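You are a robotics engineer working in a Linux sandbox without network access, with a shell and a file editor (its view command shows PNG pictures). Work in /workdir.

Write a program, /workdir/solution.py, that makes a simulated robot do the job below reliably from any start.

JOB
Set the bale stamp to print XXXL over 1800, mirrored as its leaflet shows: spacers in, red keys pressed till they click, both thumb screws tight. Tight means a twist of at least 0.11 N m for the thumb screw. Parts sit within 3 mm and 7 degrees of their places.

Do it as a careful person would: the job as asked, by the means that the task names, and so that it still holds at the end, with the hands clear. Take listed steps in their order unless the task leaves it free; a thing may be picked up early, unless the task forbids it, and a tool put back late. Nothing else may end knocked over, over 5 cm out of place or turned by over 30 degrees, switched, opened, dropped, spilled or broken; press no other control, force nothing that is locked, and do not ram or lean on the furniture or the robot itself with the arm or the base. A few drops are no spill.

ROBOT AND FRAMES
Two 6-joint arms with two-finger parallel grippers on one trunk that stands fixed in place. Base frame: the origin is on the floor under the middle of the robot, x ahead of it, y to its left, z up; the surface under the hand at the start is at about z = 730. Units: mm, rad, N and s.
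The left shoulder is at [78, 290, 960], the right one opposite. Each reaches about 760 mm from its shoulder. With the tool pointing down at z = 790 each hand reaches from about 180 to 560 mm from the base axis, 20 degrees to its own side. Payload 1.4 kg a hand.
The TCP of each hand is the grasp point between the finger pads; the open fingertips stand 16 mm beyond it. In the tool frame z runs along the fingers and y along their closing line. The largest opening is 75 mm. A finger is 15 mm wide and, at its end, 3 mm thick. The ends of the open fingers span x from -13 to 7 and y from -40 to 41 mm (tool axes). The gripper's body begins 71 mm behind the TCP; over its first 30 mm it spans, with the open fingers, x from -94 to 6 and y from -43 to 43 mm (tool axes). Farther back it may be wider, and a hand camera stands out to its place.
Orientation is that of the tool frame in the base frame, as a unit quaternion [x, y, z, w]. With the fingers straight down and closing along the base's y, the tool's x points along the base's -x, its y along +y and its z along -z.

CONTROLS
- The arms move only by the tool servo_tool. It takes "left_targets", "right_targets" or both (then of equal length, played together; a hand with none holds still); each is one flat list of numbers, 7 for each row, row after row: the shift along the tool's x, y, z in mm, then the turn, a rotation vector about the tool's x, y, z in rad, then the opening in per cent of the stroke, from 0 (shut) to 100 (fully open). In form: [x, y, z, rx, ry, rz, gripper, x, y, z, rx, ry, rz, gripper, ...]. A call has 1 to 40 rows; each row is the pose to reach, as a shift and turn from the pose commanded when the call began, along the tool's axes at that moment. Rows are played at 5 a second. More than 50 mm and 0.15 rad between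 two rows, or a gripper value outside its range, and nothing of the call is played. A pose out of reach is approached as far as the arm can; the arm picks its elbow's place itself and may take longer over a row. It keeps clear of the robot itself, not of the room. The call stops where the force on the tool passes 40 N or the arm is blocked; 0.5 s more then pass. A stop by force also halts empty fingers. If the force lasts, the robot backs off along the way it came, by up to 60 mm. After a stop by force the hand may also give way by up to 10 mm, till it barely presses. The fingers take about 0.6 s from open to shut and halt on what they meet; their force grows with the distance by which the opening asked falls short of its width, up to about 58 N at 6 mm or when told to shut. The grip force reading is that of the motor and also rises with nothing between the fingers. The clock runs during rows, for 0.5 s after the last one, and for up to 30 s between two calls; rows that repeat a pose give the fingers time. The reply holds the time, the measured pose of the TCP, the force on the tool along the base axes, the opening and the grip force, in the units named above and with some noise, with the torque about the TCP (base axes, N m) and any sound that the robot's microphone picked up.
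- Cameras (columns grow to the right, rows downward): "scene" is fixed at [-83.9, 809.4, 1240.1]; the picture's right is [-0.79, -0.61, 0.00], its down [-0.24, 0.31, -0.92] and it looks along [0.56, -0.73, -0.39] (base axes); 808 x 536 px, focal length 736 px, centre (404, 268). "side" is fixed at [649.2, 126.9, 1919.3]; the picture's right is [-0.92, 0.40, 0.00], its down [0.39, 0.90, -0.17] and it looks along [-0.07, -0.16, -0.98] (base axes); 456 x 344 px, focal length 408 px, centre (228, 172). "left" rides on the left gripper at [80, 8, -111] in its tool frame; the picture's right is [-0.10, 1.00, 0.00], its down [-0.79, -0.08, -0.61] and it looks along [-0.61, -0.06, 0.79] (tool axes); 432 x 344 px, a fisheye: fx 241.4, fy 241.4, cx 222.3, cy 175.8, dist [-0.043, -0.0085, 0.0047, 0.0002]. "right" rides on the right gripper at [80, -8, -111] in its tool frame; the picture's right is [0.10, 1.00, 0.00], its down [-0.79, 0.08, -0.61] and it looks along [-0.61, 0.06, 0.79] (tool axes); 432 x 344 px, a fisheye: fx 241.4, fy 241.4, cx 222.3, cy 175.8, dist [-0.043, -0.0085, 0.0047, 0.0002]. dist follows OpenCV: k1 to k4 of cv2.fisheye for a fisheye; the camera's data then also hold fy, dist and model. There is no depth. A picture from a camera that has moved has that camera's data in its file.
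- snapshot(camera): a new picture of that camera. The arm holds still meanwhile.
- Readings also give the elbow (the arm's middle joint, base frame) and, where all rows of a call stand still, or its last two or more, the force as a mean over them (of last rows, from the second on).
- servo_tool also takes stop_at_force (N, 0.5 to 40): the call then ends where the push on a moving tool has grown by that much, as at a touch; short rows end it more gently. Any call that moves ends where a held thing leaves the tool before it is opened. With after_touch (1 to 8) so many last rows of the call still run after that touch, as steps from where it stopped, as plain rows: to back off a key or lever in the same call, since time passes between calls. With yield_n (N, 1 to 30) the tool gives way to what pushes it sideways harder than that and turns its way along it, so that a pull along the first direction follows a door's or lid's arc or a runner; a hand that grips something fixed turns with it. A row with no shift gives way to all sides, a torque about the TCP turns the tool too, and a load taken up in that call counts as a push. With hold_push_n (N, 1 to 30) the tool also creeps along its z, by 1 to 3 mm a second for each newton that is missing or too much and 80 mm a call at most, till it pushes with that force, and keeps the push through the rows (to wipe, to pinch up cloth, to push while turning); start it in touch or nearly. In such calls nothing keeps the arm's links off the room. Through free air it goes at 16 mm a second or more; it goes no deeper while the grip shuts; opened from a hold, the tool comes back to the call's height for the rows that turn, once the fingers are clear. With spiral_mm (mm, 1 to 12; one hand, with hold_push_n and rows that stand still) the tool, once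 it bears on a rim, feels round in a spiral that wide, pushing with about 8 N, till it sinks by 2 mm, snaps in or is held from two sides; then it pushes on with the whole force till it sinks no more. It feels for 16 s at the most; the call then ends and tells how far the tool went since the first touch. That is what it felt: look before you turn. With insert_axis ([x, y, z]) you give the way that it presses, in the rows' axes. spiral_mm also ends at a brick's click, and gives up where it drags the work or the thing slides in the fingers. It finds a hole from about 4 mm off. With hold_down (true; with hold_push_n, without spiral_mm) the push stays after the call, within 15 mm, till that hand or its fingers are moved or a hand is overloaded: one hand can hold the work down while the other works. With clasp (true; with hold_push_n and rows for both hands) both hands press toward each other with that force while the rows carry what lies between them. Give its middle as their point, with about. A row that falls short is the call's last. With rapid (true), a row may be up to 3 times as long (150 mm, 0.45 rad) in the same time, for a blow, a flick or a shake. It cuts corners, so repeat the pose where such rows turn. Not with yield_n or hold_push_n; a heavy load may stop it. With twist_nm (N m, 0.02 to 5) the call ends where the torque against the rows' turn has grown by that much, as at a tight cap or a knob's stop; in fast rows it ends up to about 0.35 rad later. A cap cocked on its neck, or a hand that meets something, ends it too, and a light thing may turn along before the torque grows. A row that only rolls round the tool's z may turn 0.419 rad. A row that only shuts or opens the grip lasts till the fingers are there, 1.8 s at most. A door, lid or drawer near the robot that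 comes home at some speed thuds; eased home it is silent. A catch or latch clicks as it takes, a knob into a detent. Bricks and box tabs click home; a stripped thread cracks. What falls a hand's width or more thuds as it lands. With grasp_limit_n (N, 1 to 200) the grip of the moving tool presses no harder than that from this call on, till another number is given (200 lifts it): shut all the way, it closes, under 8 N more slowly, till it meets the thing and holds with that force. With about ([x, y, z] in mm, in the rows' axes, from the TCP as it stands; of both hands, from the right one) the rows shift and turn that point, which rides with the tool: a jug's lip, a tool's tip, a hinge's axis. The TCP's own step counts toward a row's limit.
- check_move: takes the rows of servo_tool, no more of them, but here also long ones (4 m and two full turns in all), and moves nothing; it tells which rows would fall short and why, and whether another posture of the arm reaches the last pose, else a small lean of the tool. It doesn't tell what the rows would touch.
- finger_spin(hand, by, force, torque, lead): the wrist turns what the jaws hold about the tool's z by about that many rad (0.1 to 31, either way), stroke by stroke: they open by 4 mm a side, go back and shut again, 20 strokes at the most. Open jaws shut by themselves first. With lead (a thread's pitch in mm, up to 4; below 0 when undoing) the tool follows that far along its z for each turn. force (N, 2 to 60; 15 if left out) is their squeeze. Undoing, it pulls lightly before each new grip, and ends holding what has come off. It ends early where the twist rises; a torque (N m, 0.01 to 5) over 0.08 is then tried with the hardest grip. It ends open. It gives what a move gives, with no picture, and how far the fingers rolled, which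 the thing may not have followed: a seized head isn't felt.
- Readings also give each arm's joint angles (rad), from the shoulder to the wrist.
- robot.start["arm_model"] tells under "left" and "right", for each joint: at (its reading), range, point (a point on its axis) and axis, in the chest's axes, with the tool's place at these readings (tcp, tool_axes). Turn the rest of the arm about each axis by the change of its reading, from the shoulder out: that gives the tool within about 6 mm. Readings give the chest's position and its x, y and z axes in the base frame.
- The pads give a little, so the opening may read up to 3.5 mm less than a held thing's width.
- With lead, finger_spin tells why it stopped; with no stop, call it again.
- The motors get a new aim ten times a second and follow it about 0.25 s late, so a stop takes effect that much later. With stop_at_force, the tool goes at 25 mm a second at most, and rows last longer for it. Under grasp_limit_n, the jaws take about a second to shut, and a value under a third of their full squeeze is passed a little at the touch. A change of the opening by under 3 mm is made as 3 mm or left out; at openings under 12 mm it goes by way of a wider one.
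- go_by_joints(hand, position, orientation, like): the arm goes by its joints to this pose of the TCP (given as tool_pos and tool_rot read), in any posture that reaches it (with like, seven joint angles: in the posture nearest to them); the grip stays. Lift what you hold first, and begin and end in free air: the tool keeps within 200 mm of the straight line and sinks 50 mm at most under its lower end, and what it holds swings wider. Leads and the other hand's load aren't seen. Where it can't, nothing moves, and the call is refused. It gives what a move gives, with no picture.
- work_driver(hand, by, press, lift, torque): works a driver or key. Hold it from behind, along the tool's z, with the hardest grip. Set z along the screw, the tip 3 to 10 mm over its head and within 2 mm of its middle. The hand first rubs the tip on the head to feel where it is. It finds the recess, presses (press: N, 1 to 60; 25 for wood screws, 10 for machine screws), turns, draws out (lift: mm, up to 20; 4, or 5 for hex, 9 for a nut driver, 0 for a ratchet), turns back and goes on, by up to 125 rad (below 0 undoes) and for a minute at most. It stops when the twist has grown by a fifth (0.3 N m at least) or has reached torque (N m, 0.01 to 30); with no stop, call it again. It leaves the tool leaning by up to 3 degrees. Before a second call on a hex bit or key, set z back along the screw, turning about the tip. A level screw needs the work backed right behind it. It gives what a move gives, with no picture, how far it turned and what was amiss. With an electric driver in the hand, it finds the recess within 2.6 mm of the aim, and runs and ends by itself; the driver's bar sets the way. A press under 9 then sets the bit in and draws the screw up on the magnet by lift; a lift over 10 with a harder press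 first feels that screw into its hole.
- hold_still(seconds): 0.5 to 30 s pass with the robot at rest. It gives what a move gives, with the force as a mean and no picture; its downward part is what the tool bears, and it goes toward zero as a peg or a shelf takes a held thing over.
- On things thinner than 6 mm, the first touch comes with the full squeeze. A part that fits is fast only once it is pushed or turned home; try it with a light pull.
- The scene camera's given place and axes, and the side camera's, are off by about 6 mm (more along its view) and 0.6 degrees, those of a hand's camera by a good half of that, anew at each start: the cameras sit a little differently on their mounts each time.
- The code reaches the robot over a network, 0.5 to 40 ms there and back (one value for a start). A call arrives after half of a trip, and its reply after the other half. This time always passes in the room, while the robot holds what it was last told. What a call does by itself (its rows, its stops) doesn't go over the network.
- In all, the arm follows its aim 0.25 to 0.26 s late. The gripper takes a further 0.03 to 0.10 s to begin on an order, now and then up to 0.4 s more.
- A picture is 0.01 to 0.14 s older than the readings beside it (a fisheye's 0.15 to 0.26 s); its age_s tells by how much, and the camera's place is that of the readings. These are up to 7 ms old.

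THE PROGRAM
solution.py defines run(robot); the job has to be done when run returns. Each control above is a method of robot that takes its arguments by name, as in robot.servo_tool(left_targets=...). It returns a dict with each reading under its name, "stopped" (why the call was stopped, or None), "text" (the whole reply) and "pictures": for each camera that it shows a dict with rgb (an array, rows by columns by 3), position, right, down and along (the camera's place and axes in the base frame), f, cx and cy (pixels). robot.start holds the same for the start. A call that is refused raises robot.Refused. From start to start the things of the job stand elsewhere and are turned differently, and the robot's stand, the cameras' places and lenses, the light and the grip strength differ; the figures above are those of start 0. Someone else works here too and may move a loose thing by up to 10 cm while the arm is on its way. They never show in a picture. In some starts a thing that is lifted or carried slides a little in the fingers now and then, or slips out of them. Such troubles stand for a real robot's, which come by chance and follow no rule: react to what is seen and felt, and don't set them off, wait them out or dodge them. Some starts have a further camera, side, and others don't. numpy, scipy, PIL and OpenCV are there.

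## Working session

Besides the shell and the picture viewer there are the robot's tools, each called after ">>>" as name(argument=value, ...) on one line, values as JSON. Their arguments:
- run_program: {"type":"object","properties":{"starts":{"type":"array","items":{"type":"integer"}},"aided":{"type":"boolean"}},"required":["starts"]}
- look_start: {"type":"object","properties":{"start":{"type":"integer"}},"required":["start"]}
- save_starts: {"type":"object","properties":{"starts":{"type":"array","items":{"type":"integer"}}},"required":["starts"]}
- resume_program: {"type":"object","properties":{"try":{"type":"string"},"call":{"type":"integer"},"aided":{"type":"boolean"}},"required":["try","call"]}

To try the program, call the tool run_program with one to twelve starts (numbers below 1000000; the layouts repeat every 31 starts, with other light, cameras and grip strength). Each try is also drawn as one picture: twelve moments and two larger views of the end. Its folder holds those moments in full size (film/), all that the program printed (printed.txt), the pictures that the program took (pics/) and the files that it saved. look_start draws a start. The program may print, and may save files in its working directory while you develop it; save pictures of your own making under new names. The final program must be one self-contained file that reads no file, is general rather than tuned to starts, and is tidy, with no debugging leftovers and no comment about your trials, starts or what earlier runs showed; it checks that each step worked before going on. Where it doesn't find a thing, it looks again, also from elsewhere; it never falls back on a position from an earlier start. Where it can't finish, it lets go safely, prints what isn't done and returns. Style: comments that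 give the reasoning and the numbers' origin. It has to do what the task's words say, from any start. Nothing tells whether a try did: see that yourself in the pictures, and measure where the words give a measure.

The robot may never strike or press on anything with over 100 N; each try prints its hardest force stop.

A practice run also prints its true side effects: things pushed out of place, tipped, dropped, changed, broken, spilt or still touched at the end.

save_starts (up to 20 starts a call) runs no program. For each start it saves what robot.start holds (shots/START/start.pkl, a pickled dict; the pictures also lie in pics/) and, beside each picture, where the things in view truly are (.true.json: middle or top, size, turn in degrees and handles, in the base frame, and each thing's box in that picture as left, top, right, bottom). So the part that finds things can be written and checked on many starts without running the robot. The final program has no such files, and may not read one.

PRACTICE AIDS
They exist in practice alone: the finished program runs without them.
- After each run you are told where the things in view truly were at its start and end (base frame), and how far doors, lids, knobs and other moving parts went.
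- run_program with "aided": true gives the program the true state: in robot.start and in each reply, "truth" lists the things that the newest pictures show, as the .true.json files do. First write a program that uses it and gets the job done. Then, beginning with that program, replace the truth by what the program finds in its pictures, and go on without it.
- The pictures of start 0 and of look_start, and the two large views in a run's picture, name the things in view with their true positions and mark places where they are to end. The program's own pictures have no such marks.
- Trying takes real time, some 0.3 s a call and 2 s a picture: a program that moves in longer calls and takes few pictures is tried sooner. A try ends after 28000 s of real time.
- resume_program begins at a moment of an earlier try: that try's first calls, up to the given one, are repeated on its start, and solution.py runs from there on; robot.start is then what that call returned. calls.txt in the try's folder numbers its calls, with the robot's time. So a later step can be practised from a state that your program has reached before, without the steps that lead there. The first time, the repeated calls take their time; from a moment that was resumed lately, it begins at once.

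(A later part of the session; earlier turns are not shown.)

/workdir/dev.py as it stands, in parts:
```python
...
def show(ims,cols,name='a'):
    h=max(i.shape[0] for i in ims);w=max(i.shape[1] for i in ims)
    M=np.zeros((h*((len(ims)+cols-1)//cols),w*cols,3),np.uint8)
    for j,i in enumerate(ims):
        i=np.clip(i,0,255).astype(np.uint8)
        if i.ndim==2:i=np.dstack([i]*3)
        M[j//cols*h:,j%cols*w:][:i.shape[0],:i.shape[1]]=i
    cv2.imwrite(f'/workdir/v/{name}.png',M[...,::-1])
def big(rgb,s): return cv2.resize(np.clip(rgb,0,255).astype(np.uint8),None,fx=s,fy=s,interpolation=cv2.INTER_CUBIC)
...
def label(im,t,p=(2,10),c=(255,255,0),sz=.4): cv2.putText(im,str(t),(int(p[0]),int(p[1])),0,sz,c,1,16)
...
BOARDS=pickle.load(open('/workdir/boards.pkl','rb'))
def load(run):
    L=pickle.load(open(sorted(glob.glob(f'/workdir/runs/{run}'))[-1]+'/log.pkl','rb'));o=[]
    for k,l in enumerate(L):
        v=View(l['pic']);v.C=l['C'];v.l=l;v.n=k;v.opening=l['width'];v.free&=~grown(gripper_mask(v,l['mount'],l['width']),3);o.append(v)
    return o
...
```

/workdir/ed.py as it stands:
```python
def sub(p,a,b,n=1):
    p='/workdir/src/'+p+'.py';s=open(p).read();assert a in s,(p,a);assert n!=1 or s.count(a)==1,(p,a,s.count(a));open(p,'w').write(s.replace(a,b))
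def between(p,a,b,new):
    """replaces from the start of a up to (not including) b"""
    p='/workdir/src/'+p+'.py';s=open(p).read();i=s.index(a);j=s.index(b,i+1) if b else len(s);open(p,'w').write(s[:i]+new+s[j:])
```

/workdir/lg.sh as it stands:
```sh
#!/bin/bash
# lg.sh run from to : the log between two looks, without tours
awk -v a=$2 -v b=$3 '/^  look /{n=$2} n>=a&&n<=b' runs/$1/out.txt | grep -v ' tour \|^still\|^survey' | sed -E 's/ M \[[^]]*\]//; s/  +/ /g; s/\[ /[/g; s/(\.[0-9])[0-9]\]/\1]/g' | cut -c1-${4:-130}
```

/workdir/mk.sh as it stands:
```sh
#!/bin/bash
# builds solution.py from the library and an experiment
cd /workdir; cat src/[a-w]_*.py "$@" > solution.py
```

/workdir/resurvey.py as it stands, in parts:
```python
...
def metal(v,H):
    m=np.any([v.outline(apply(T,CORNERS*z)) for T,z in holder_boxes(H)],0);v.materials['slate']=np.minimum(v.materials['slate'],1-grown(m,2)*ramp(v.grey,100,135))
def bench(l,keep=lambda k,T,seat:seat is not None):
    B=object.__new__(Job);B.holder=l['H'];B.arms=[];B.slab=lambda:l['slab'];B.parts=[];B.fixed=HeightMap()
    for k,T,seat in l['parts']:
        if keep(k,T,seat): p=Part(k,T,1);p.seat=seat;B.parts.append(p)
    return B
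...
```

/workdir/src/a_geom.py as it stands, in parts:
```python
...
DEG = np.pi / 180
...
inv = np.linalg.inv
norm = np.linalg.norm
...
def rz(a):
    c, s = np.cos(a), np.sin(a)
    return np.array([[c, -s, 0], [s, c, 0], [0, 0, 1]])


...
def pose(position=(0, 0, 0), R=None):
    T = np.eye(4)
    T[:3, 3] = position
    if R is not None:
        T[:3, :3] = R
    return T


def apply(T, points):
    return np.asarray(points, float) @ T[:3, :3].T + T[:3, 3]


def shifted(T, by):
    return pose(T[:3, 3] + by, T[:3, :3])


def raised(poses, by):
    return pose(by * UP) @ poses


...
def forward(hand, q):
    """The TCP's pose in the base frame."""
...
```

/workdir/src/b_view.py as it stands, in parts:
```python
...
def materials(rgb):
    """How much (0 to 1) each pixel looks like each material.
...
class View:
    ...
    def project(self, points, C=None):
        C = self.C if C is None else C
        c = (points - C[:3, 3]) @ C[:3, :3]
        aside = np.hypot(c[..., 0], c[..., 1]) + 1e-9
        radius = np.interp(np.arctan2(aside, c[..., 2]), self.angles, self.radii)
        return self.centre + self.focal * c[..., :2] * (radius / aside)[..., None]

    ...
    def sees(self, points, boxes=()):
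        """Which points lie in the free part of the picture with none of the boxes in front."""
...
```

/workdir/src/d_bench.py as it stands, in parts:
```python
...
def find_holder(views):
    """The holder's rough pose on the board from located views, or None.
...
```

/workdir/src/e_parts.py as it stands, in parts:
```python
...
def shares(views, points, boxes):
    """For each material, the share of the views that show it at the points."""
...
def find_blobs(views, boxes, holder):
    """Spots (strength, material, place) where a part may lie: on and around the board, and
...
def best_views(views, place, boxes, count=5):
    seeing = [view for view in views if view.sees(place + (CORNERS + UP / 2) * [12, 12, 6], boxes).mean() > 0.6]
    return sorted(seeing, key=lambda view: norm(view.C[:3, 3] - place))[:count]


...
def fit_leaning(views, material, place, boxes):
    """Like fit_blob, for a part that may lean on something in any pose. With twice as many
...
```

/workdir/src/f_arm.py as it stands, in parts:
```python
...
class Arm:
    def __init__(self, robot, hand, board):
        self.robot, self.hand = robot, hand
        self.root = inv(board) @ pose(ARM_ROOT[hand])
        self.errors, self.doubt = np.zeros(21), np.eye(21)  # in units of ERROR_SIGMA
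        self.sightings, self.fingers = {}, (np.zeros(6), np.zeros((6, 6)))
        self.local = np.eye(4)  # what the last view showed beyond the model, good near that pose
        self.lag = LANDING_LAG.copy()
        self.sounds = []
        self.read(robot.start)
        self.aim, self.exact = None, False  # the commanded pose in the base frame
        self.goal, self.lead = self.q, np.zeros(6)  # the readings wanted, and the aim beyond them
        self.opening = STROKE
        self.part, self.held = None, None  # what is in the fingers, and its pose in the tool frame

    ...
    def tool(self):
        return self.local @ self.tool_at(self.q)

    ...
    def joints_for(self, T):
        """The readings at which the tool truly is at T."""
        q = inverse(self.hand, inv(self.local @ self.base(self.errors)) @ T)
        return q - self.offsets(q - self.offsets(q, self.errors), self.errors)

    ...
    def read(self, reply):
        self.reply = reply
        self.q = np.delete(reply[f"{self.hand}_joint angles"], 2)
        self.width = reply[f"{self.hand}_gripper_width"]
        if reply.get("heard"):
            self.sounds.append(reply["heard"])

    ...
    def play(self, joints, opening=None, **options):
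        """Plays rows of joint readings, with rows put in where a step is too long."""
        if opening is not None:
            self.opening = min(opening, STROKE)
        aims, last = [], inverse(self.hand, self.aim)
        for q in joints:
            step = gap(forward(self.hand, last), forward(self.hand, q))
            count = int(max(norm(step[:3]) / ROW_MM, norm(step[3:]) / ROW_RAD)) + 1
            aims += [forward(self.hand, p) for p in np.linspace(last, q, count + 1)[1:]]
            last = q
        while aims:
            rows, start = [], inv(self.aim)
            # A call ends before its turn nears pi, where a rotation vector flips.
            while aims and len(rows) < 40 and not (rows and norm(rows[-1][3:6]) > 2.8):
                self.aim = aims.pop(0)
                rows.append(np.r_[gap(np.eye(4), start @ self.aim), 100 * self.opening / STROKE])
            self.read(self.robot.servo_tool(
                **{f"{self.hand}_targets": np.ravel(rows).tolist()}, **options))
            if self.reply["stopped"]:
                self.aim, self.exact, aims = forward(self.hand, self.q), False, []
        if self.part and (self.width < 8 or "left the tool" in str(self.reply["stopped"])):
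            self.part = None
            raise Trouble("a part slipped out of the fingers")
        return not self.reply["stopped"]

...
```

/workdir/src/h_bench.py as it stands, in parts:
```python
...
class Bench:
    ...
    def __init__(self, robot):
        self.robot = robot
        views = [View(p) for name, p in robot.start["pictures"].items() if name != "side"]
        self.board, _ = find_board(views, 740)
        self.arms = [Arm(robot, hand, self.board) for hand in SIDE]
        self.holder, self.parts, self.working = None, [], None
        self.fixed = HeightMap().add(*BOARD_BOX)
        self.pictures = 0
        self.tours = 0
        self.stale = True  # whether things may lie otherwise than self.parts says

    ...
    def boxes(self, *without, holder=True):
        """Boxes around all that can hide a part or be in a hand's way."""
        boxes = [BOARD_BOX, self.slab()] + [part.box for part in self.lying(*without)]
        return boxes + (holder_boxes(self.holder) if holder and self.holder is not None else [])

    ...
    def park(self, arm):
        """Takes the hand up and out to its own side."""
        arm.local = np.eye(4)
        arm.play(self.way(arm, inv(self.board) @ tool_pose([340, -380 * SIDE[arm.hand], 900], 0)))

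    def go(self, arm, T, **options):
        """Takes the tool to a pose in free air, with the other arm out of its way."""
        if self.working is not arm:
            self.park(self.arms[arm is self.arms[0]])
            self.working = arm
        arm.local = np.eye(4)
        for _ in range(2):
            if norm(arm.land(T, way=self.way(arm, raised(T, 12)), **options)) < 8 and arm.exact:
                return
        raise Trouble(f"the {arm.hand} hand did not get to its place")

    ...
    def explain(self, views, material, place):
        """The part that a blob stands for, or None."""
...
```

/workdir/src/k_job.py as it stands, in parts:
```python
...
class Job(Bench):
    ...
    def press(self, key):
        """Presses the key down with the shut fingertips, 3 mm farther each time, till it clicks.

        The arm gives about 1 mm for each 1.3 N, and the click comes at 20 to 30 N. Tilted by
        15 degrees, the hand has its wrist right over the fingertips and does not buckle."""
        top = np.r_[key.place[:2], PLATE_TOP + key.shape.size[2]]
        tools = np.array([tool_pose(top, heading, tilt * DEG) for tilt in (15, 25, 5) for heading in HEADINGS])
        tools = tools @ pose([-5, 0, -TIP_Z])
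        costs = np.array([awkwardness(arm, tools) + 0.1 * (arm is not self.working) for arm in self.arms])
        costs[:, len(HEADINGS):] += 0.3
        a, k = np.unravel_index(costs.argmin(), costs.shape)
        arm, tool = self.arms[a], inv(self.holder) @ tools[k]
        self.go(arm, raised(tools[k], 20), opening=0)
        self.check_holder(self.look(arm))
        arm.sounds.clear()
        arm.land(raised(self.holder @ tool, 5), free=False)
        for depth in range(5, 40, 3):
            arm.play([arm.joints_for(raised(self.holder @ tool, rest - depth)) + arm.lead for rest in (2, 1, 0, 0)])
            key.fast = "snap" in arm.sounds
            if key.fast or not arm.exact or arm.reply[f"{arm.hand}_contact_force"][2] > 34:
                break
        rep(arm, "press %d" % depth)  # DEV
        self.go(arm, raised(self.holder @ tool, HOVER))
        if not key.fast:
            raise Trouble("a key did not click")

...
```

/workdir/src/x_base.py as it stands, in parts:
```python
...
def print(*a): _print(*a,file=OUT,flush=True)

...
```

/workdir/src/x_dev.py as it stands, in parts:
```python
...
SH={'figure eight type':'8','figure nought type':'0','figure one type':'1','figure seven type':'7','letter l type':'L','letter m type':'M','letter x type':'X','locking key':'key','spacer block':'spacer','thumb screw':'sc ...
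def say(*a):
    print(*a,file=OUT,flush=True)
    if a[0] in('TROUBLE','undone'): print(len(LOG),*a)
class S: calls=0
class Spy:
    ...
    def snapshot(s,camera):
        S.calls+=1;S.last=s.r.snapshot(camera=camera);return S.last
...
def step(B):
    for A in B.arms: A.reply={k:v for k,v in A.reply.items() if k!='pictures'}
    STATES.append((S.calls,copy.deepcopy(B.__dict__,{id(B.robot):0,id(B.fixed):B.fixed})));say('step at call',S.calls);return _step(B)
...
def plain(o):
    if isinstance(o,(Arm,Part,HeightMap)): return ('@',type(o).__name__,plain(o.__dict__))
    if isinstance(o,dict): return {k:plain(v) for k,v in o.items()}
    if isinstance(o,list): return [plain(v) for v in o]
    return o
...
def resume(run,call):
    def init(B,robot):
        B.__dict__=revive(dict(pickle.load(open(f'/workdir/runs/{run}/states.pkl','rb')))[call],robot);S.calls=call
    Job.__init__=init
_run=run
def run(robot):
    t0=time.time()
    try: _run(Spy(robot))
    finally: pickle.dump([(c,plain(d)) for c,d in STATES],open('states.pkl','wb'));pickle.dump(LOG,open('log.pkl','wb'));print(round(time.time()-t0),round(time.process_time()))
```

View /workdir/v/a.png

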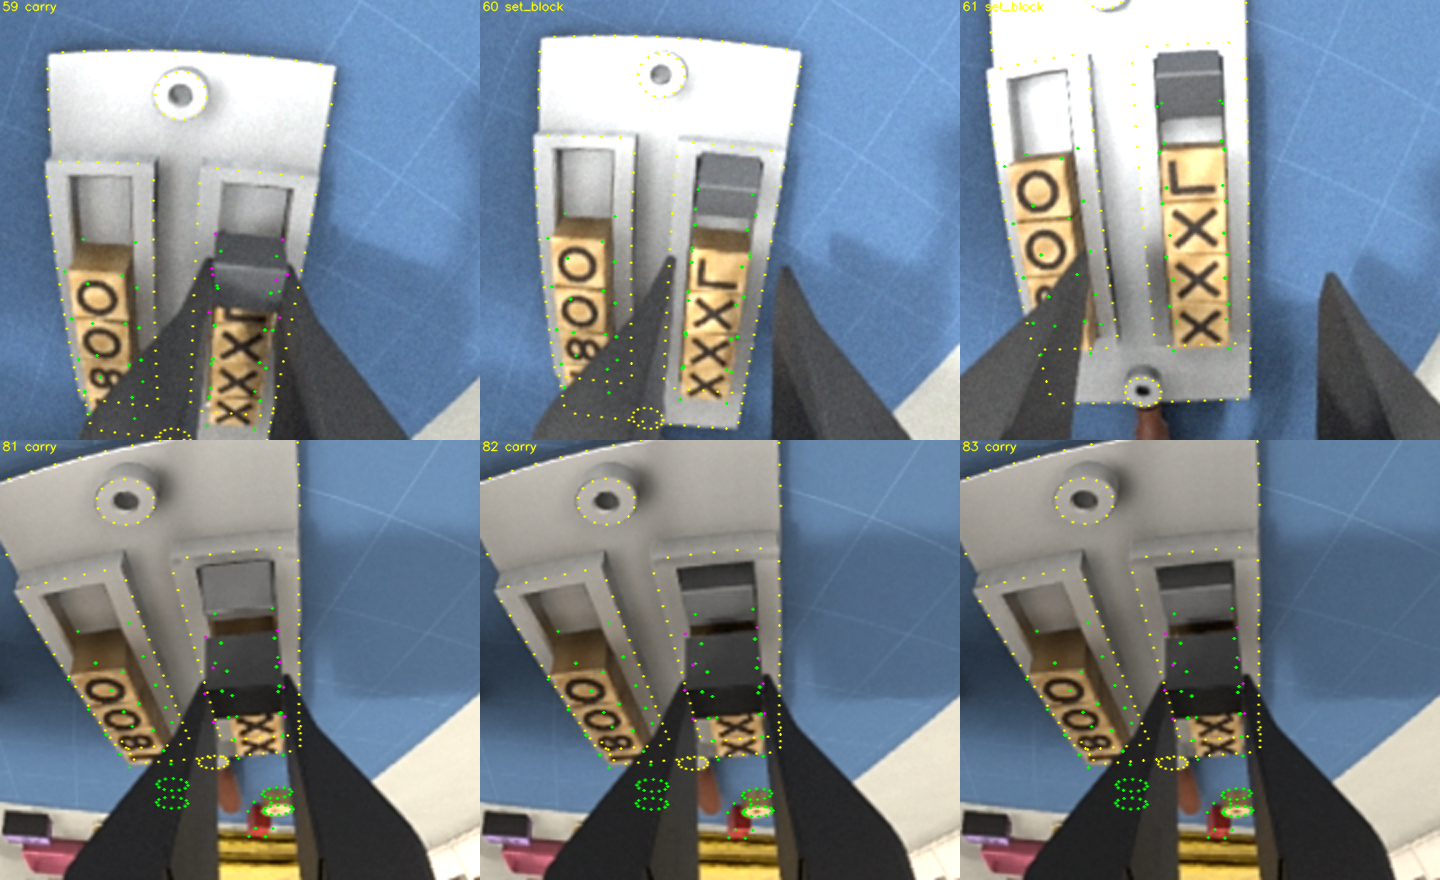

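```bash
cd /workdir && python - <<'E'
from ed import *
sub('k_job','''            arm.play([arm.joints_for(raised(self.holder @ tool, rest - depth)) + arm.lead for rest in (2, 1, 0, 0)])
''','''            arm.play([arm.joints_for(self.holder @ shifted(tool, (depth - rest) * np.array([0.3, 0, -1]))) + arm.lead
                      for rest in (2, 1, 0, 0)])
''')
sub('f_arm','''                self.aim, self.exact, aims = forward(self.hand, self.q), False, []
''','''                aims = []
                for arm in (self, self.other):  # a stop sets both commands to the measured poses
                    arm.read(self.reply)
                    arm.aim, arm.exact = forward(arm.hand, arm.q), False
''')
sub('f_arm','''        self.robot, self.hand = robot, hand
''','''        self.robot, self.hand, self.other = robot, hand, None
''')
sub('h_bench','''        self.holder, self.parts, self.working''','''        self.arms[1].other, self.arms[0].other = self.arms
        self.holder, self.parts, self.working''')
sub('h_bench','self.park(self.arms[arm is self.arms[0]])','self.park(arm.other)')
sub('x_dev','''    if isinstance(o,dict): return {k:plain(v) for k,v in o.items()}''','''    if isinstance(o,dict): return {k:plain(v) for k,v in o.items() if k!='other'}''')
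sub('x_dev',''';S.calls=call
''',''';S.calls=call
        B.arms[1].other,B.arms[0].other=B.arms
        if B.working: B.working=[A for A in B.arms if A.hand==B.working.hand][0]
        for A in B.arms:
            if A.part: A.part=min(B.parts,key=lambda p:norm(p.T-A.part.T))
''')
open('/workdir/src/x_dev.py','a').write('''def trace(names,z=62):
    _play=Arm.play
    def play(A,*a,**k):
        r=_play(A,*a,**k)
        if A.tool[2,3]<z and hasattr(S,'B'):
            s=A.robot.snapshot(camera=A.hand);h=[t for t in s['truth'] if 'holder' in t['name']]
            if h:
                H=pose(np.array(h[0]['centre'])*[1,1,0]+[0,0,740],rz(h[0]['yaw']*DEG))
                say('   T',traceback.extract_stack()[-2].name,(inv(S.B.holder)@A.tool)[:3,3].round(1),A.reply[A.hand+'_contact_force'],A.width,[(SH[t['name']],apply(inv(H),t['centre']).round(1).tolist(),t['tilt']) for t in s['truth'] if SH.get(t['name']) in names and t['centre'][2]>754])
        return r
    Arm.play=play
def steps(n):
    global _run
    def _run(robot):
        job=Job(robot)
        for _ in range(n):
            try: job.step()
            except Trouble as t: say('TROUBLE',t);job.stale=True
''')
E
./lg.sh 017_start0 56 58 | grep "step at"; grep -n "survey" runs/017_start0/out.txt | cut -c1-250
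cat > src/y.py <<'E'
resume('017_start30',288);trace(['key']);steps(1)
E
./mk.sh src/x_dev.py src/y.py
```

```text
step at call 218
24:survey M(-64,-50)0.69 X(-8,-92)0.68 8(129,-19)0.67 7(-126,-115)0.68 X(-278,-157)0.70 key(277,98)0.70 X(-165,42)0.66 0(-166,-25)0.65 spacer(276,21)0.55 stand(245,101)0.75 1(-265,99)0.66 key(143,-107)0.70 stand(245,20)0.74 L(-187,-162)0.70 0^(-339,-
207:survey M(-64,-50)0.69 7(-126,-115)0.68 key(277,98)0.70 stand(245,101)0.75 key(143,-107)0.70 stand(245,20)0.74 spacer^(312,195)0.64 screw(216,-142)0.63 screw(54,-175)0.64 seated [0, 1, 2, 3, 4, 5, 6, 7]
265:survey M(-64,-50)0.69 7(-126,-115)0.68 key(277,98)0.70 stand(245,101)0.75 key(143,-107)0.70 stand(245,20)0.74 spacer(-0,49)0.59 screw(216,-142)0.63 screw(54,-175)0.64 spacer(32,4)0.50 seated [0, 1, 2, 3, 4, 5, 6, 7]
332:survey M(-64,-50)0.69 7(-126,-115)0.68 key(277,98)0.70 stand(245,101)0.75 stand(245,20)0.74 screw(216,-142)0.63 screw(54,-175)0.64 seated [0, 1, 2, 3, 4, 5, 6, 7, 8, 9, 10]
351:survey M(-64,-50)0.69 7(-126,-115)0.68 key(277,98)0.70 stand(245,101)0.75 stand(245,20)0.74 screw(216,-142)0.63 screw(54,-175)0.64 seated [0, 1, 2, 3, 4, 5, 6, 7, 8, 9, 10]
```

>>> resume_program(try="017_start30", call=288, aided=true)

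```text
start 30: the program ran to its end; ended at 796 s after 10 calls; force stops 0; side effects: none; picture: runs/020_start30/film.png
truly, at the start (base frame, mm): letter x type middle [398.0, 96.0, 752.0], turned 124.0 degrees; letter x type middle [587.0, 418.0, 752.0], turned 79.0 degrees; letter x type middle [387.0, 16.0, 752.0], turned 139.0 degrees; letter l type middle [544.0, 311.0, 752.0], turned -144.0 degrees; spacer block middle [624.0, 212.0, 750.0], turned 91.0 degrees; figure one type middle [502.0, 320.0, 752.0], turned -115.0 degrees; figure eight type middle [354.0, 77.0, 752.0], turned 97.0 degrees; figure nought type middle [429.0, 336.0, 752.0], turned -157.0 degrees; figure nought type middle [387.0, 461.0, 752.0], turned 45.0 degrees; spacer block middle [563.0, -133.0, 750.0], turned 81.0 degrees; locking key middle [456.0, 178.0, 751.0], turned 0.0 degrees; locking key middle [330.0, 122.0, 751.0], turned -73.0 degrees; thumb screw middle [471.0, -132.0, 751.0], turned -153.0 degrees; thumb screw middle [374.0, 143.0, 751.0], turned 14.0 degrees; spare label bundle middle [385.0, -228.0, 742.0], turned -84.0 degrees; thread reel middle [465.0, -230.0, 757.0], turned 90.0 degrees
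truly, at the end (base frame, mm): letter x type middle [464.0, -9.0, 760.0], turned 70.0 degrees; letter x type middle [477.0, 29.0, 760.0], turned -110.0 degrees; letter x type middle [471.0, 10.0, 760.0], turned 70.0 degrees; letter l type middle [484.0, 47.0, 760.0], turned -110.0 degrees; spacer block middle [437.0, 82.0, 758.0], turned 70.0 degrees; figure one type middle [410.0, 9.0, 760.0], turned -110.0 degrees; figure eight type middle [416.0, 25.0, 760.0], turned 70.0 degrees; figure nought type middle [423.0, 44.0, 760.0], turned -110.0 degrees; figure nought type middle [431.0, 65.0, 760.0], turned 70.0 degrees; spacer block middle [490.0, 63.0, 758.0], turned 70.0 degrees; locking key middle [443.0, 98.0, 759.0], turned 70.0 degrees; locking key middle [496.0, 79.0, 759.0], turned 70.0 degrees; thumb screw middle [471.0, -132.0, 751.0], turned -153.0 degrees; thumb screw middle [374.0, 143.0, 751.0], turned 14.0 degrees; stamp type holder middle [439.0, 7.0, 749.0], turned -110.0 degrees; blue work board middle [485.0, 150.0, 742.0], turned -90.0 degrees
14 1
```

```bash
cd /workdir && cat runs/020_start30/out.txt | cut -c1-160
```

```text
step at call 288
  look 80 l press [-0.32  0.33  0.66] 0.85 0.64 [105.78 -31.95 -20.25] 
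   T land [-46.6 -27.6  52.3] [1.1, 0.0, 0.9] 0.0 [('key', [-84.7, -27.6, 20.0], 0), ('key', [-87.2, 28.9, 19.0], 0)]
   T press [-45.7 -26.9  47.7] [0.0, 1.1, 11.6] 0.0 [('key', [-85.9, -27.0, 20.0], 4), ('key', [-87.2, 28.9, 19.0], 0)]
EVENT 792.6 None snap
   T press [-46.5 -27.9  46.4] [-1.4, 1.5, 15.6] 0.0 [('key', [-86.9, -27.4, 19.0], 1), ('key', [-87.2, 28.9, 19.0], 0)]
  press 8 l 792.6 at [ 52.49 -42.02  46.36] F [-1.4, 1.5, 15.6] M [0.05, -0.05, 0.0] w 0.0
```

```bash
cd /workdir && cat > src/y.py <<'E'
resume('017_start0',218);trace(['spacer','L'],90);steps(1)
E
./mk.sh src/x_dev.py src/y.py
```

```text
(no output)
```

>>> resume_program(try="017_start0", call=218, aided=true)

```text
start 0: the program ran to its end; ended at 602 s after 29 calls; force stops 0; side effects: none; picture: runs/021_start0/film.png
truly, at the start (base frame, mm): letter x type middle [393.0, 57.0, 752.0], turned 30.0 degrees; letter x type middle [329.0, 327.0, 752.0], turned -40.0 degrees; letter x type middle [527.0, 214.0, 752.0], turned 6.0 degrees; letter l type middle [323.0, 236.0, 752.0], turned 121.0 degrees; spacer block middle [506.0, -226.0, 750.0], turned 126.0 degrees; figure one type middle [583.0, 314.0, 752.0], turned -96.0 degrees; figure eight type middle [466.0, -79.0, 752.0], turned 87.0 degrees; figure nought type middle [460.0, 216.0, 752.0], turned -13.0 degrees; figure nought type middle [426.0, 388.0, 741.0], turned -176.0 degrees; spacer block middle [679.0, -261.0, 741.0], turned -114.0 degrees; locking key middle [378.0, -94.0, 751.0], turned 99.0 degrees; locking key middle [582.0, -227.0, 751.0], turned 5.0 degrees; thumb screw middle [311.0, -5.0, 741.0], turned -100.0 degrees; thumb screw middle [343.0, -166.0, 751.0], turned -167.0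 degrees; figure seven type middle [370.0, 176.0, 752.0], turned -85.0 degrees; spare label bundle middle [385.0, -328.0, 742.0], turned -84.0 degrees
truly, at the end (base frame, mm): letter x type middle [526.0, -68.0, 760.0], turned 113.0 degrees; letter x type middle [518.0, -50.0, 760.0], turned -67.0 degrees; letter x type middle [510.0, -32.0, 760.0], turned -67.0 degrees; letter l type middle [503.0, -14.0, 760.0], turned -67.0 degrees; spacer block middle [494.0, 6.0, 758.0], turned 113.0 degrees; figure one type middle [475.0, -92.0, 760.0], turned -67.0 degrees; figure eight type middle [468.0, -77.0, 760.0], turned 113.0 degrees; figure nought type middle [460.0, -58.0, 760.0], turned -68.0 degrees; figure nought type middle [452.0, -37.0, 760.0], turned 113.0 degrees; spacer block middle [679.0, -261.0, 741.0], turned -114.0 degrees; locking key middle [378.0, -94.0, 751.0], turned 99.0 degrees; locking key middle [582.0, -227.0, 751.0], turned 5.0 degrees; thumb screw middle [311.0, -5.0, 741.0], turned -100.0 degrees; thumb screw middle [343.0, -166.0, 751.0], turned -166.0 degrees; stamp type holder middle [497.0, -74.0, 749.0], turned -67.0 degrees; blue work board middle [485.0, 50.0, 742.0], turned -90.0 degrees
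40 3
```

```bash
cd /workdir && cat runs/021_start0/out.txt | cut -c1-160; grep -h -A1 "slid" runs/017_start*/out.txt | grep -v "^--" | awk '{printf "%s ", $0; if (NR%2==0) print ""}' | sed -E 's/ at \[[^]]*\]//g; s/ M \[[^]]*\]//g; s/ +/ /g' | awk '{print}' | cut -c1-130 | grep -v "\] 3 " | head -30
```

```text
step at call 218
transfer spacer [275.96  21.13  10.5 ] [0. 0. 1.] right 0.58 True tilt 0 [47.31 10.34 18.5 ] [0. 0. 1.]
  look 58 r take [-0.27  0.6   1.5 ] 0.81 0.74 [86.75 -3.08 22.7 ] 
refit [-0.2   0.11  0.    0.    0.    0.05] 0.59
  shut r 581.4 at [276.18  21.47  28.62] F [0.7, -0.4, 2.8] M [-0.05, 0.05, -0.01] w 20.8
   T land [-36.7  27.   62.7] [-0.9, -0.6, -0.2] 20.8 [('L', [-53.3, 28.0, 20.0], 0), ('spacer', [-77.0, 28.4, 46.0], 1)]
    land r carry h12 off [ 1.2 -0.7 -3. ] lag [  1  15 -24  24   8   8] [-0.9, -0.6, -0.2] [0.52 1.22 0.62 1.3  1.54 1.76]
  look 59 r carry [0.87 0.66 0.77] 0.79 0.72 [87.03 -3.38 22.68] 
in hand [-1.25 0.40 0.48]
   T land [-36.2  27.7  39.5] [-1.6, -1.1, -0.6] 20.8 [('L', [-53.3, 28.0, 20.0], 0), ('spacer', [-78.0, 28.7, 22.0], 0)]
  in [-6.73 -0.26  2.22] r 589.8 at [42.96  8.25 39.53] F [-1.6, -1.1, -0.6] M [0.01, -0.02, -0.03] w 20.8
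   T glide [-31.   28.8  40.4] [0.2, 1.4, 0.6] 20.8 [('L', [-52.9, 29.0, 20.0], 0), ('spacer', [-74.8, 28.5, 23.0], 1)]
   T glide [-30.3  29.1  40.6] [2.6, 4.1, 0.8] 20.8 [('L', [-52.9, 29.0, 20.0], 0), ('spacer', [-74.8, 28.5, 23.0], 2)]
   T glide [-28.   28.7  43.2] [-4.4, 0.8, -0.4] 20.8 [('L', [-52.9, 29.0, 20.0], 1), ('spacer', [-71.3, 29.2, 26.0], 2)]
   T glide [-26.8  28.5  42.2] [-2.3, 1.5, 1.2] 20.8 [('L', [-52.9, 29.0, 20.0], 0), ('spacer', [-71.7, 28.2, 25.0], 3)]
  slid [1.94 0.56 4.93] 12 r 594.9 at [51.31 12.57 42.16] F [-2.3, 1.5, 1.2] M [-0.02, 0.01, -0.03] w 20.8
   T glide [-27.1  28.5  41. ] [-4.4, 1.4, 2.4] 20.8 [('L', [-52.9, 29.0, 20.0], 0), ('spacer', [-71.7, 28.2, 25.0], 3)]
  down [1.59 0.49 3.78] r 595.9 at [51.03 12.43 41.01] F [-4.4, 1.4, 2.4] M [0.01, -0.01, -0.05] w 20.8
   T relax [-29.   28.1  41.7] [-3.7, -1.0, 1.0] 20.8 [('L', [-52.9, 29.0, 20.0], 0), ('spacer', [-71.7, 28.2, 25.0], 3)]
   T grip [-28.7  28.7  42.4] [0.2, 0.2, 1.3] 31.9 [('L', [-52.9, 29.0, 20.0], 0), ('spacer', [-74.8, 28.5, 18.0], 0)]
   T land [-27.2  32.1  83.1] [-2.7, -1.3, -0.5] 31.9 [('L', [-52.9, 29.0, 20.0], 0), ('spacer', [-74.8, 28.5, 18.0], 0)]
    land r let_go h12 off [0.1 3.7 0.7] lag [ -2   6 -17   6   6   7] [-2.7, -1.3, -0.5] [0.49 1.19 0.61 1.31 1.49 1.72]
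  look 60 r set_block [ 0.38 -0.7   0.44] 0.80 0.84 [87.06 -3.2  22.8 ] 
stands spacer 0.57 0.55
 slid [ 2. -3.06 -0.12] 12 l 266.3 F [-4.7, 5.8, 6.2] w 20.8 down [ 1.8 -2.81 -0.26] l 267.3 F [-2.7, 6.4, 13.1] w 20.8 
 slid [ 1.89 -3.62 -0.37] 12 l 299.0 F [-4.7, 4.1, 1.2] w 20.8 down [ 2.39 -3.24 -0.09] l 300.1 F [-0.1, 3.1, 9.3] w 20.8 
 slid [ 2.41 -0.15 0.76] 9 r 452.5 F [-0.6, 3.0, 1.5] w 20.8 down [ 2.03 -0.1 -0.22] r 453.4 F [-1.9, 2.6, 3.9] w 20.8 
 slid [0.48 0.3 4.36] 12 r 594.5 F [1.0, 4.4, 1.0] w 21.1 down [ 0.05 -0.37 2.92] r 595.5 F [-4.6, 0.0, 2.2] w 21.1 
 slid [ 2. -2.63 2.23] 6 l 942.6 F [-3.6, 1.5, 4.2] w 20.8 down [ 2.16 -2.26 2.22] l 943.5 F [-2.3, 2.8, 6.3] w 20.8 
 slid [ 1.65 -1.89 0.59] 9 l 969.1 F [-3.4, 3.2, 2.0] w 20.8 down [ 1.45 -2.06 -0.23] l 970.0 F [-3.5, 3.8, 6.3] w 20.8 
 slid [ 1.56 -0.83 2.03] 9 l 322.1 F [-1.0, 4.6, 1.8] w 20.8 down [ 1.04 -1.16 1.09] l 323.0 F [-2.0, 4.5, 5.0] w 20.8 
 slid [2.32 0.19 0.85] 9 r 388.4 F [1.4, 3.2, -0.8] w 20.8 down [2.24 0.61 0.63] r 389.4 F [-2.7, -1.5, 0.6] w 20.8 
 slid [ 1.89 -0.97 1.65] 9 l 521.0 F [-0.7, 2.9, 1.2] w 20.8 down [ 1.69 -1.4 0.86] l 521.9 F [-0.3, 2.6, 4.8] w 20.8 
 slid [ 1.92 -0.45 12.77] 6 l 562.8 F [-2.0, 2.5, 1.5] w 20.8 down [ 2.02 -1.66 -0.96] l 564.9 F [-0.8, 2.5, 5.5] w 20.8 
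 slid [ 1.95 -1.31 1.33] 6 l 600.8 F [-4.9, 3.9, 1.4] w 20.8 down [ 1.51 -0.15 -0.19] l 601.7 F [-5.9, 4.4, 3.2] w 20.8 
 slid [2.08 0.17 0.31] 6 r 824.0 F [1.6, 3.1, 0.7] w 21.0 down [ 2.09 0.14 -0.24] r 824.9 F [-2.5, 0.6, 1.3] w 21.0 
 slid [1.73 0.8 0.95] 9 r 277.3 F [3.6, 3.0, -0.6] w 20.8 down [1.47 1.09 0.5 ] r 278.2 F [0.8, 2.3, -0.2] w 20.8 
 slid [2.17 0.6 2.57] 9 r 554.0 F [2.0, 4.0, -1.3] w 20.8 down [ 1.75 0.54 -0.7 ] r 554.9 F [-0.4, 0.6, 0.1] w 20.8 
 slid [2.73 0.97 0.74] 6 r 413.5 F [1.5, 1.7, 1.1] w 21.0 down [ 2.38 0.88 -0.23] r 414.4 F [-3.5, 0.3, 2.5] w 21.0 
 slid [ 1.99 -0.93 -0.1 ] 9 l 448.3 F [-2.6, 3.5, 0.8] w 20.6 down [ 1.26 -0.1 -0.86] l 449.2 F [0.5, 4.0, 9.3] w 20.6 
 slid [2.69 0.2 6.11] 12 r 571.5 F [1.3, 4.6, -0.2] w 20.6 down [ 2.22 -0.9 1.88] r 572.4 F [-2.3, 2.0, 0.7] w 20.6 
 slid [ 1.79 -2.63 -0.42] 12 l 694.1 F [-3.4, 4.6, 0.4] w 20.6 down [ 1.52 -2.71 -0.96] l 695.1 F [-0.9, 2.5, 3.1] w 20.6 
 slid [3.12 1.41 0.5 ] 6 r 728.4 F [2.3, 1.7, 1.9] w 20.6 down [ 3.12 0.94 -0.44] r 729.3 F [-2.8, -1.3, 1.7] w 20.6 
 slid [ 1.53 2.29 12.58] 6 r 825.2 F [1.8, 2.3, -0.4] w 20.6 down [1.99 0.92 0.39] r 827.4 F [-1.0, 0.4, 3.9] w 20.6 
 slid [ 1.58 -0.23 0.76] 9 r 433.1 F [2.1, 3.4, -1.1] w 21.0 down [ 1.47 -0.16 -0.14] r 434.1 F [1.8, 3.6, 5.0] w 21.0 
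 slid [1.89 0.48 1.62] 6 r 625.9 F [2.9, 3.0, -0.6] w 20.9 down [1.35 0.88 1.02] r 626.8 F [-1.3, -0.2, -0.3] w 20.9 
```

```bash
cd /workdir && sed -n 60,260p src/e_parts.py; cat resurvey.py
```

```text
    R, eye = poses[:, :3, :3], view.C[:3, 3]
    own_eye = np.einsum("nji,nj->ni", R, eye - poses[:, :3, 3])[:, None]
    sight = unit(own_eye - shape.points)
    facing = np.array([(sight * normal).sum(2) for normal in shape.normals])
    outline = (facing.min(0) < 0) & (facing.max(0) > 0)
    # A face seen at a glancing angle is too narrow for its two edges to be told apart.
    weight = outline + 0.6 * shape.sharp * ramp(facing.min(0), 0.1, 0.25)
    if shape is SHAPES["screw"]:
        shank = shape.points[:, 2] < 0
        toward = shape.points[shank] + sight[:, shank] * np.arange(-24, 25, 6)[:, None, None, None]
        weight[:, shank] *= box_distance(toward, *SCREW_HEAD).min(0) > 1
    n, m = np.nonzero(weight)
    points, along, outward = (np.einsum("kij,kj->ki", R[n], a[m])
                              for a in (shape.points, shape.along, shape.outward))
    points += poses[n, :3, 3]
    pixels = view.project(points)
    J = slopes(view.project, poses[0, :3, 3])
    across = along @ J.T @ [[0, 1], [-1, 0]]
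    weight = weight[n, m] * norm(across, axis=1) * sample(view.free, pixels, cv2.INTER_NEAREST)
    for T, size in boxes:
        weight *= ray_box(eye, points - eye, T, np.asarray(size) - 0.6) > 1
    across = unit(across) * np.sign((across * (outward @ J.T)).sum(1))[:, None]
    step = norm(sample(view.rgb, pixels + across) - sample(view.rgb, pixels - across), axis=1)
    inside, outside = (sample(view.materials[shape.material], pixels + k * across) for k in (-2, 2))
    if shape.material == "brass":
        inside = np.maximum(inside, 0.8 * sample(view.glare, pixels - 2 * across))
    score = step / (step + 20) * (0.4 + 0.6 * inside)
    score = np.where(outline[n, m], 0.7 * score + 0.3 * (inside - outside), score)
    return np.bincount(n, score * weight, len(poses)), np.bincount(n, weight, len(poses))


def rating(views, shape, poses, boxes):
    """The mean score of the shape's edges over all the views, for each of the poses."""
    totals = np.zeros((2, len(poses)))
    for view in views:
        way = np.linspace(poses[0, :3, 3], view.C[:3, 3], 40)
        near = [box for box in boxes if box_distance(way, *box).min() < 22]
        totals += likeness(view, shape, poses, near)
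    # A few pixels of edge prove nothing, hence the 15 that count as misses.
    return totals[0] / (totals[1] + 15)


def evolve(rate, poses, sigma, spreads=(1, 1, 0.6, 0.35, 0.2, 0.1), brood=120):
    """The best pose near the given ones, and its rating. Each round jolts the best so far by
    a share of sigma (three shifts and three turns)."""
    rng, scores = np.random.default_rng(0), rate(poses)
    for spread in spreads:
        best = np.argsort(-scores)[:2 + int(8 * spread)]
        young, jolts = poses[rng.choice(best, brood)], rng.normal(size=(brood, 6)) * sigma * spread
        young[:, :3, 3] += jolts[:, :3]
        young[:, :3, :3] = Rotation.from_rotvec(jolts[:, 3:]).as_matrix() @ young[:, :3, :3]
        poses, scores = np.vstack([poses[best], young]), np.r_[scores[best], rate(young)]
    return poses[scores.argmax()], scores.max()


def resting(shape, R, place, level):
    """The pose of the shape, turned by R, with its lowest corner on that level."""
    return pose([place[0], place[1], level - (shape.corners @ R[2]).min()], R)


def settled(shape, T):
    """The pose in which a part comes to rest that is let go on the board at the pose T."""
    R = T[:3, :3]
    if shape.round and abs(R[2, 2]) < 0.9:
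        upward = unit(UP - R[2, 2] * R[:, 2])
    else:
        upward = R[:, np.abs(R[2]).argmax()]
    axis = np.cross(upward * np.sign(upward[2]), UP)
    return resting(shape, from_rotvec(unit(axis) * np.arcsin(norm(axis))) @ R, T[:3, 3], 0)


SLIDING = np.array([1.5, 1.5, 0, 0, 0, 6 * DEG])
TUMBLING = np.array([1.5, 1.5, 1.5, 6 * DEG, 6 * DEG, 6 * DEG])
# The ways in which each material's things can rest. A screw stands on its tip or its head,
# lies on its rim, or leans on rim and tip at 52 degrees.
RESTS = {"wood": [("wide", 0), ("narrow", 0), ("narrow", 90), ("stand", 0)],
         "slate": [("spacer", 0), ("spacer", 90)],
         "red": [("key", 0), ("key", 90)],
         "brass": [("screw", 0), ("screw", 52), ("screw", 90), ("screw", 180)]}


class Part:
    def __init__(self, kind, T, score):
        self.kind, self.T, self.score = kind, T, score
        self.seat = None  # its number among the SEATS, once it is set
        self.fast = False  # a key that has clicked, or a screw that is tight
        self.doubtful = kind in ("wide", "narrow")  # its sign or the sign's turn is not known yet

    @property
    def shape(self):
        return SHAPES[self.kind]

    @property
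    def place(self):
        return self.T[:3, 3]

    @property
    def box(self):
        return self.T, self.shape.size

    @property
    def foot(self):
        return apply(self.T, self.shape.corners)[:, 2].min()

    def refitted(self, views, boxes, sigma=SLIDING):
        """The pose near its own that best fits the views, and that pose's rating."""
        return evolve(lambda poses: rating(views, self.shape, poses, boxes), self.T[None], sigma)


def shares(views, points, boxes):
    """For each material, the share of the views that show it at the points."""
    totals, count = {name: 0.0 for name in views[0].materials}, 0.0
    for view in views:
        pixels = view.project(points)
        weight = view.sees(points, boxes) * ramp(norm(points - view.C[:3, 3], axis=-1), 600, 330)
        count = count + weight
        for name, image in view.materials.items():
            totals[name] = totals[name] + weight * sample(image, pixels)
    return {name: total / (count + 0.1) for name, total in totals.items()}, count


def find_blobs(views, boxes, holder):
    """Spots (strength, material, place) where a part may lie: on and around the board, and
    at two heights over the holder.

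    A point inside a part shows its material from every side; a point beside it does not.
    """
    ground = level_points(np.arange(-440, 441, 2.5), np.arange(-270, 291, 2.5), 13)
    ground[~on_board(ground), 2] += TABLE_Z
    blobs = []
    for points in [ground] + [apply(holder, level_points(np.arange(-120, 190, 2.5), np.arange(-70, 71, 2.5), z))
                              for z in (WALL_TOP + 3, WALL_TOP + 21)]:
        share, count = shares(views, points, boxes)
        for material in RESTS:
            solid = share[material] ** 3
            spot = blurred(solid, 2.2) - 0.9 * blurred(solid, 7)
            peaks = (spot >= cv2.dilate(spot, np.ones((9, 9)))) & (spot > (0.2 if material == "slate" else 0.15))
            blobs += [(strength * min(seen, 3) / 3 - norm(off_board(place)) / 200, material, place)
                      for strength, seen, place in zip(spot[peaks], count[peaks], points[peaks])]
    return sorted(blobs, key=lambda blob: -blob[0])


def best_views(views, place, boxes, count=5):
    seeing = [view for view in views if view.sees(place + (CORNERS + UP / 2) * [12, 12, 6], boxes).mean() > 0.6]
    return sorted(seeing, key=lambda view: norm(view.C[:3, 3] - place))[:count]


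def fit_blob(views, material, place, levels, boxes):
    """The part of that material, resting on one of the levels, that best explains the views."""
    fits = []
    for (kind, tilt), level in itertools.product(RESTS[material], levels):
        shape = SHAPES[kind]
        yaws = np.arange(0, 360 if shape.round else 180, 360 if shape.round and tilt % 180 == 0 else 15)
        seeds = [resting(shape, rz(yaw * DEG) @ ry(tilt * DEG), place[:2] + shift, level)
                 for yaw in yaws for shift in itertools.product((-3, 0, 3), repeat=2)]
        fits.append(Part(kind, *evolve(lambda poses: rating(views, shape, poses, boxes),
                                       np.array(seeds), SLIDING, (1, 0.6, 0.35, 0.15), 60)))
    return max(fits, key=lambda part: part.score)


def fit_leaning(views, material, place, boxes):
    """Like fit_blob, for a part that may lean on something in any pose. With twice as many
    unknowns it fits anything a little better, hence the handicap."""
    rng, fits = np.random.default_rng(0), []
    seeds = np.array([pose(place + rng.normal(size=3) * [2, 2, 4], R)
                      for R in Rotation.from_quat(rng.normal(size=(1500, 4))).as_matrix()])
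    for kind in dict(RESTS[material]).keys() - {"stand"}:
        T, score = evolve(lambda poses: rating(views, SHAPES[kind], poses, boxes), seeds, TUMBLING,
                          (1.5, 1.5, 1, 1, 0.7, 0.5, 0.3, 0.2), 200)
        fits.append(Part(kind, T, score - 0.04))
    return max(fits, key=lambda part: part.score)


# The strokes of the mirrored signs, in mm on the type's face; they are 2.4 mm wide.
RING = circle((0, 0, 0), 1, 16)[[*range(16), 0], :2]
STROKES = {"X": [[(-6, -6.8), (6, 6.8)], [(-6, 6.8), (6, -6.8)]],
           "L": [[(5, 6.8), (5, -6.8), (-5, -6.8)]],
           "1": [[(-1.9, -6.8), (-1.9, 6.8), (3.5, 3.4)]],
           "7": [[(4.6, 6.8), (-4.6, 6.8), (1.5, -6.8)]],
           "M": [[(-7.6, -6.8), (-7.6, 6.8), (0, -1.2), (7.6, 6.8), (7.6, -6.8)]],
           "0": [RING * 6.75],
           "8": [RING * [4.8, 3.4] + [0, y] for y in (-3.4, 3.4)]}


def sign_template(kind):
    """The sign at 2 pixels a mm, as a camera blurs it, with zero mean and unit deviation."""
    canvas = np.ones((240, 240), np.float32)
    cv2.polylines(canvas, [np.round(np.array(s) * 10 + 119.5).astype(np.int32) for s in STROKES[kind]],
                  False, 0, 24)
    half = min(TYPE_WIDTH[kind] - 3, 18)
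    template = blurred(canvas, 9)[2::5, 2::5][24 - 18:24 + 18, 24 - half:24 + half]
    return (template - template.mean()) / template.std()


# By sign and quarter turn; turns that look the same are left out.
TEMPLATES = {(kind, quarters): np.rot90(sign_template(kind), -quarters).copy()
             for kind in STROKES for quarters in range({"0": 1, "8": 2, "X": 2}.get(kind, 4))}


def read_face(views, face, boxes):
    """How well the face at that pose (z outward) shows each sign in each of four turns, as
from dev import *
# resurvey.py run first : repeats find_parts on a logged tour, from the seated parts on
def say(*a): pass
def metal(v,H):
    m=np.any([v.outline(apply(T,CORNERS*z)) for T,z in holder_boxes(H)],0);v.materials['slate']=np.minimum(v.materials['slate'],1-grown(m,2)*ramp(v.grey,100,135))
def bench(l,keep=lambda k,T,seat:seat is not None):
    B=object.__new__(Job);B.holder=l['H'];B.arms=[];B.slab=lambda:l['slab'];B.parts=[];B.fixed=HeightMap()
    for k,T,seat in l['parts']:
        if keep(k,T,seat): p=Part(k,T,1);p.seat=seat;B.parts.append(p)
    return B
if __name__=='__main__':
    import dev;dev.say=say
    run,a=sys.argv[1],int(sys.argv[2]);drop=eval(sys.argv[3]) if len(sys.argv)>3 else []
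    V=[v for v in load(run)[a:a+14] if v.l['tag']=='tour'][:12];B=bench(V[-1].l,lambda k,T,s:s is not None and s not in drop)
    for v in V: metal(v,B.holder)
    t=time.time();F=B.find_parts(V);tr=truths(V,int(run.split('start')[1]))
    for p in F:
        m=min(tr,key=lambda t:norm(t['p']-p.place));d=norm(m['p']-p.place)
        if p.kind!='stand' and(d>2.5 or m['tilt']>3 or B.on_holder(p.place) or np.abs(p.T[2,:3]).max()<.99): print(p.kind,p.place.round(),'%.2f'%p.score,'slant %.0f'%np.degrees(np.arccos(min(1,np.abs(p.T[2,:3]).max()))),'|',m['kind'],'%.1f'%d,m['tilt'])
    print(len(F),{m:B.missing(m) for m in STOCK},round(time.time()-t),'s')
```

```bash
cd /workdir && cat > t20.py <<'E'
from resurvey import *
import dev;dev.say=say
def why(run,a,p,mat):
    V=[v for v in load(run)[a:a+14] if v.l['tag']=='tour'][:12];B=bench(V[-1].l,lambda k,T,s:True)
    if B.holder is None: B.holder=find_holder(V)
    for v in V: metal(v,B.holder)
    p=np.array(p,float)
    bl=[b for b in find_blobs(V,B.boxes(),B.holder) if norm(b[2]-p)<25];print(bl)
    print({k:x.round(2) for k,x in shares(V,p[None],B.boxes())[0].items()},shares(V,p[None],B.boxes())[1])
    for b in bl or [(0,mat,p)]:
        vs=best_views(V,b[2],B.boxes());f=fit_leaning(vs,b[1],b[2],B.boxes());print(len(vs),f.place,f.score,B.explain(V,b[1],b[2]))
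    o=[]
    for v in V:
        u=v.project(p).astype(int)
        if 0<u[0]<432 and 0<u[1]<344:
            c=lambda im:big(cv2.getRectSubPix(im.astype(np.float32),(50,50),(float(u[0]),float(u[1]))),3)
            i=np.vstack([c(v.rgb),np.dstack([c(v.materials[mat]*v.free*255)]*3)]);label(i,'%d %d'%(v.n,v.sees(p[None],B.boxes())[0]));o.append(i)
    return o[:9]+[np.zeros((2,2,3))]*(9-len(o))
if __name__=='__main__':
    o=why('017_start0',62,[35,5,20],'slate')+why('017_start12',0,apply(inv(BOARDS[12]),[221,90,753]),'brass')
    show(o,9)
E
python t20.py; grep survey runs/017_start12/out.txt | cut -c1-500
```

```text
[(np.float64(0.6040465881327712), 'slate', array([32.37,  3.42, 21.  ])), (np.float64(0.25366688103917834), 'slate', array([31.65, -7.73, 39.  ]))]
{'wood': array([0.]), 'brass': array([0.]), 'red': array([0.]), 'slate': array([0.97]), 'bare': array([0.98])} [4.5]
5 [34.2   4.05 20.39] 0.5687561629305561 None
5 [33.53  3.37 21.08] 0.5122219867842771 None
[]
{'wood': array([0.]), 'brass': array([0.68]), 'red': array([0.]), 'slate': array([0.]), 'bare': array([0.])} [3.29]
4 [   9.41 -164.99   11.33] 0.5746006310363739 <dev.Part object at 0x7f6a7874a950>
survey 0(29,-51)0.75 M(-64,-50)0.69 spacer(-27,-64)0.63 0(-274,-13)0.75 X(-290,63)0.65 spacer(-44,-113)0.61 1(-173,92)0.65 X(-301,-79)0.64 L(-27,144)0.65 8(19,-111)0.61 7(-126,-115)0.66 X(-68,-157)0.66 key(208,69)0.71 key(163,-106)0.71 screw(168,142)0.68 stand(245,100)0.76 stand(245,21)0.73 seated []
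survey M(-64,-50)0.69 7(-126,-115)0.66 stand(245,100)0.76 stand(245,21)0.73 screw(9,-164)0.75 seated [0, 1, 2, 3, 4, 5, 6, 7, 8, 9, 10, 11, 12]
```

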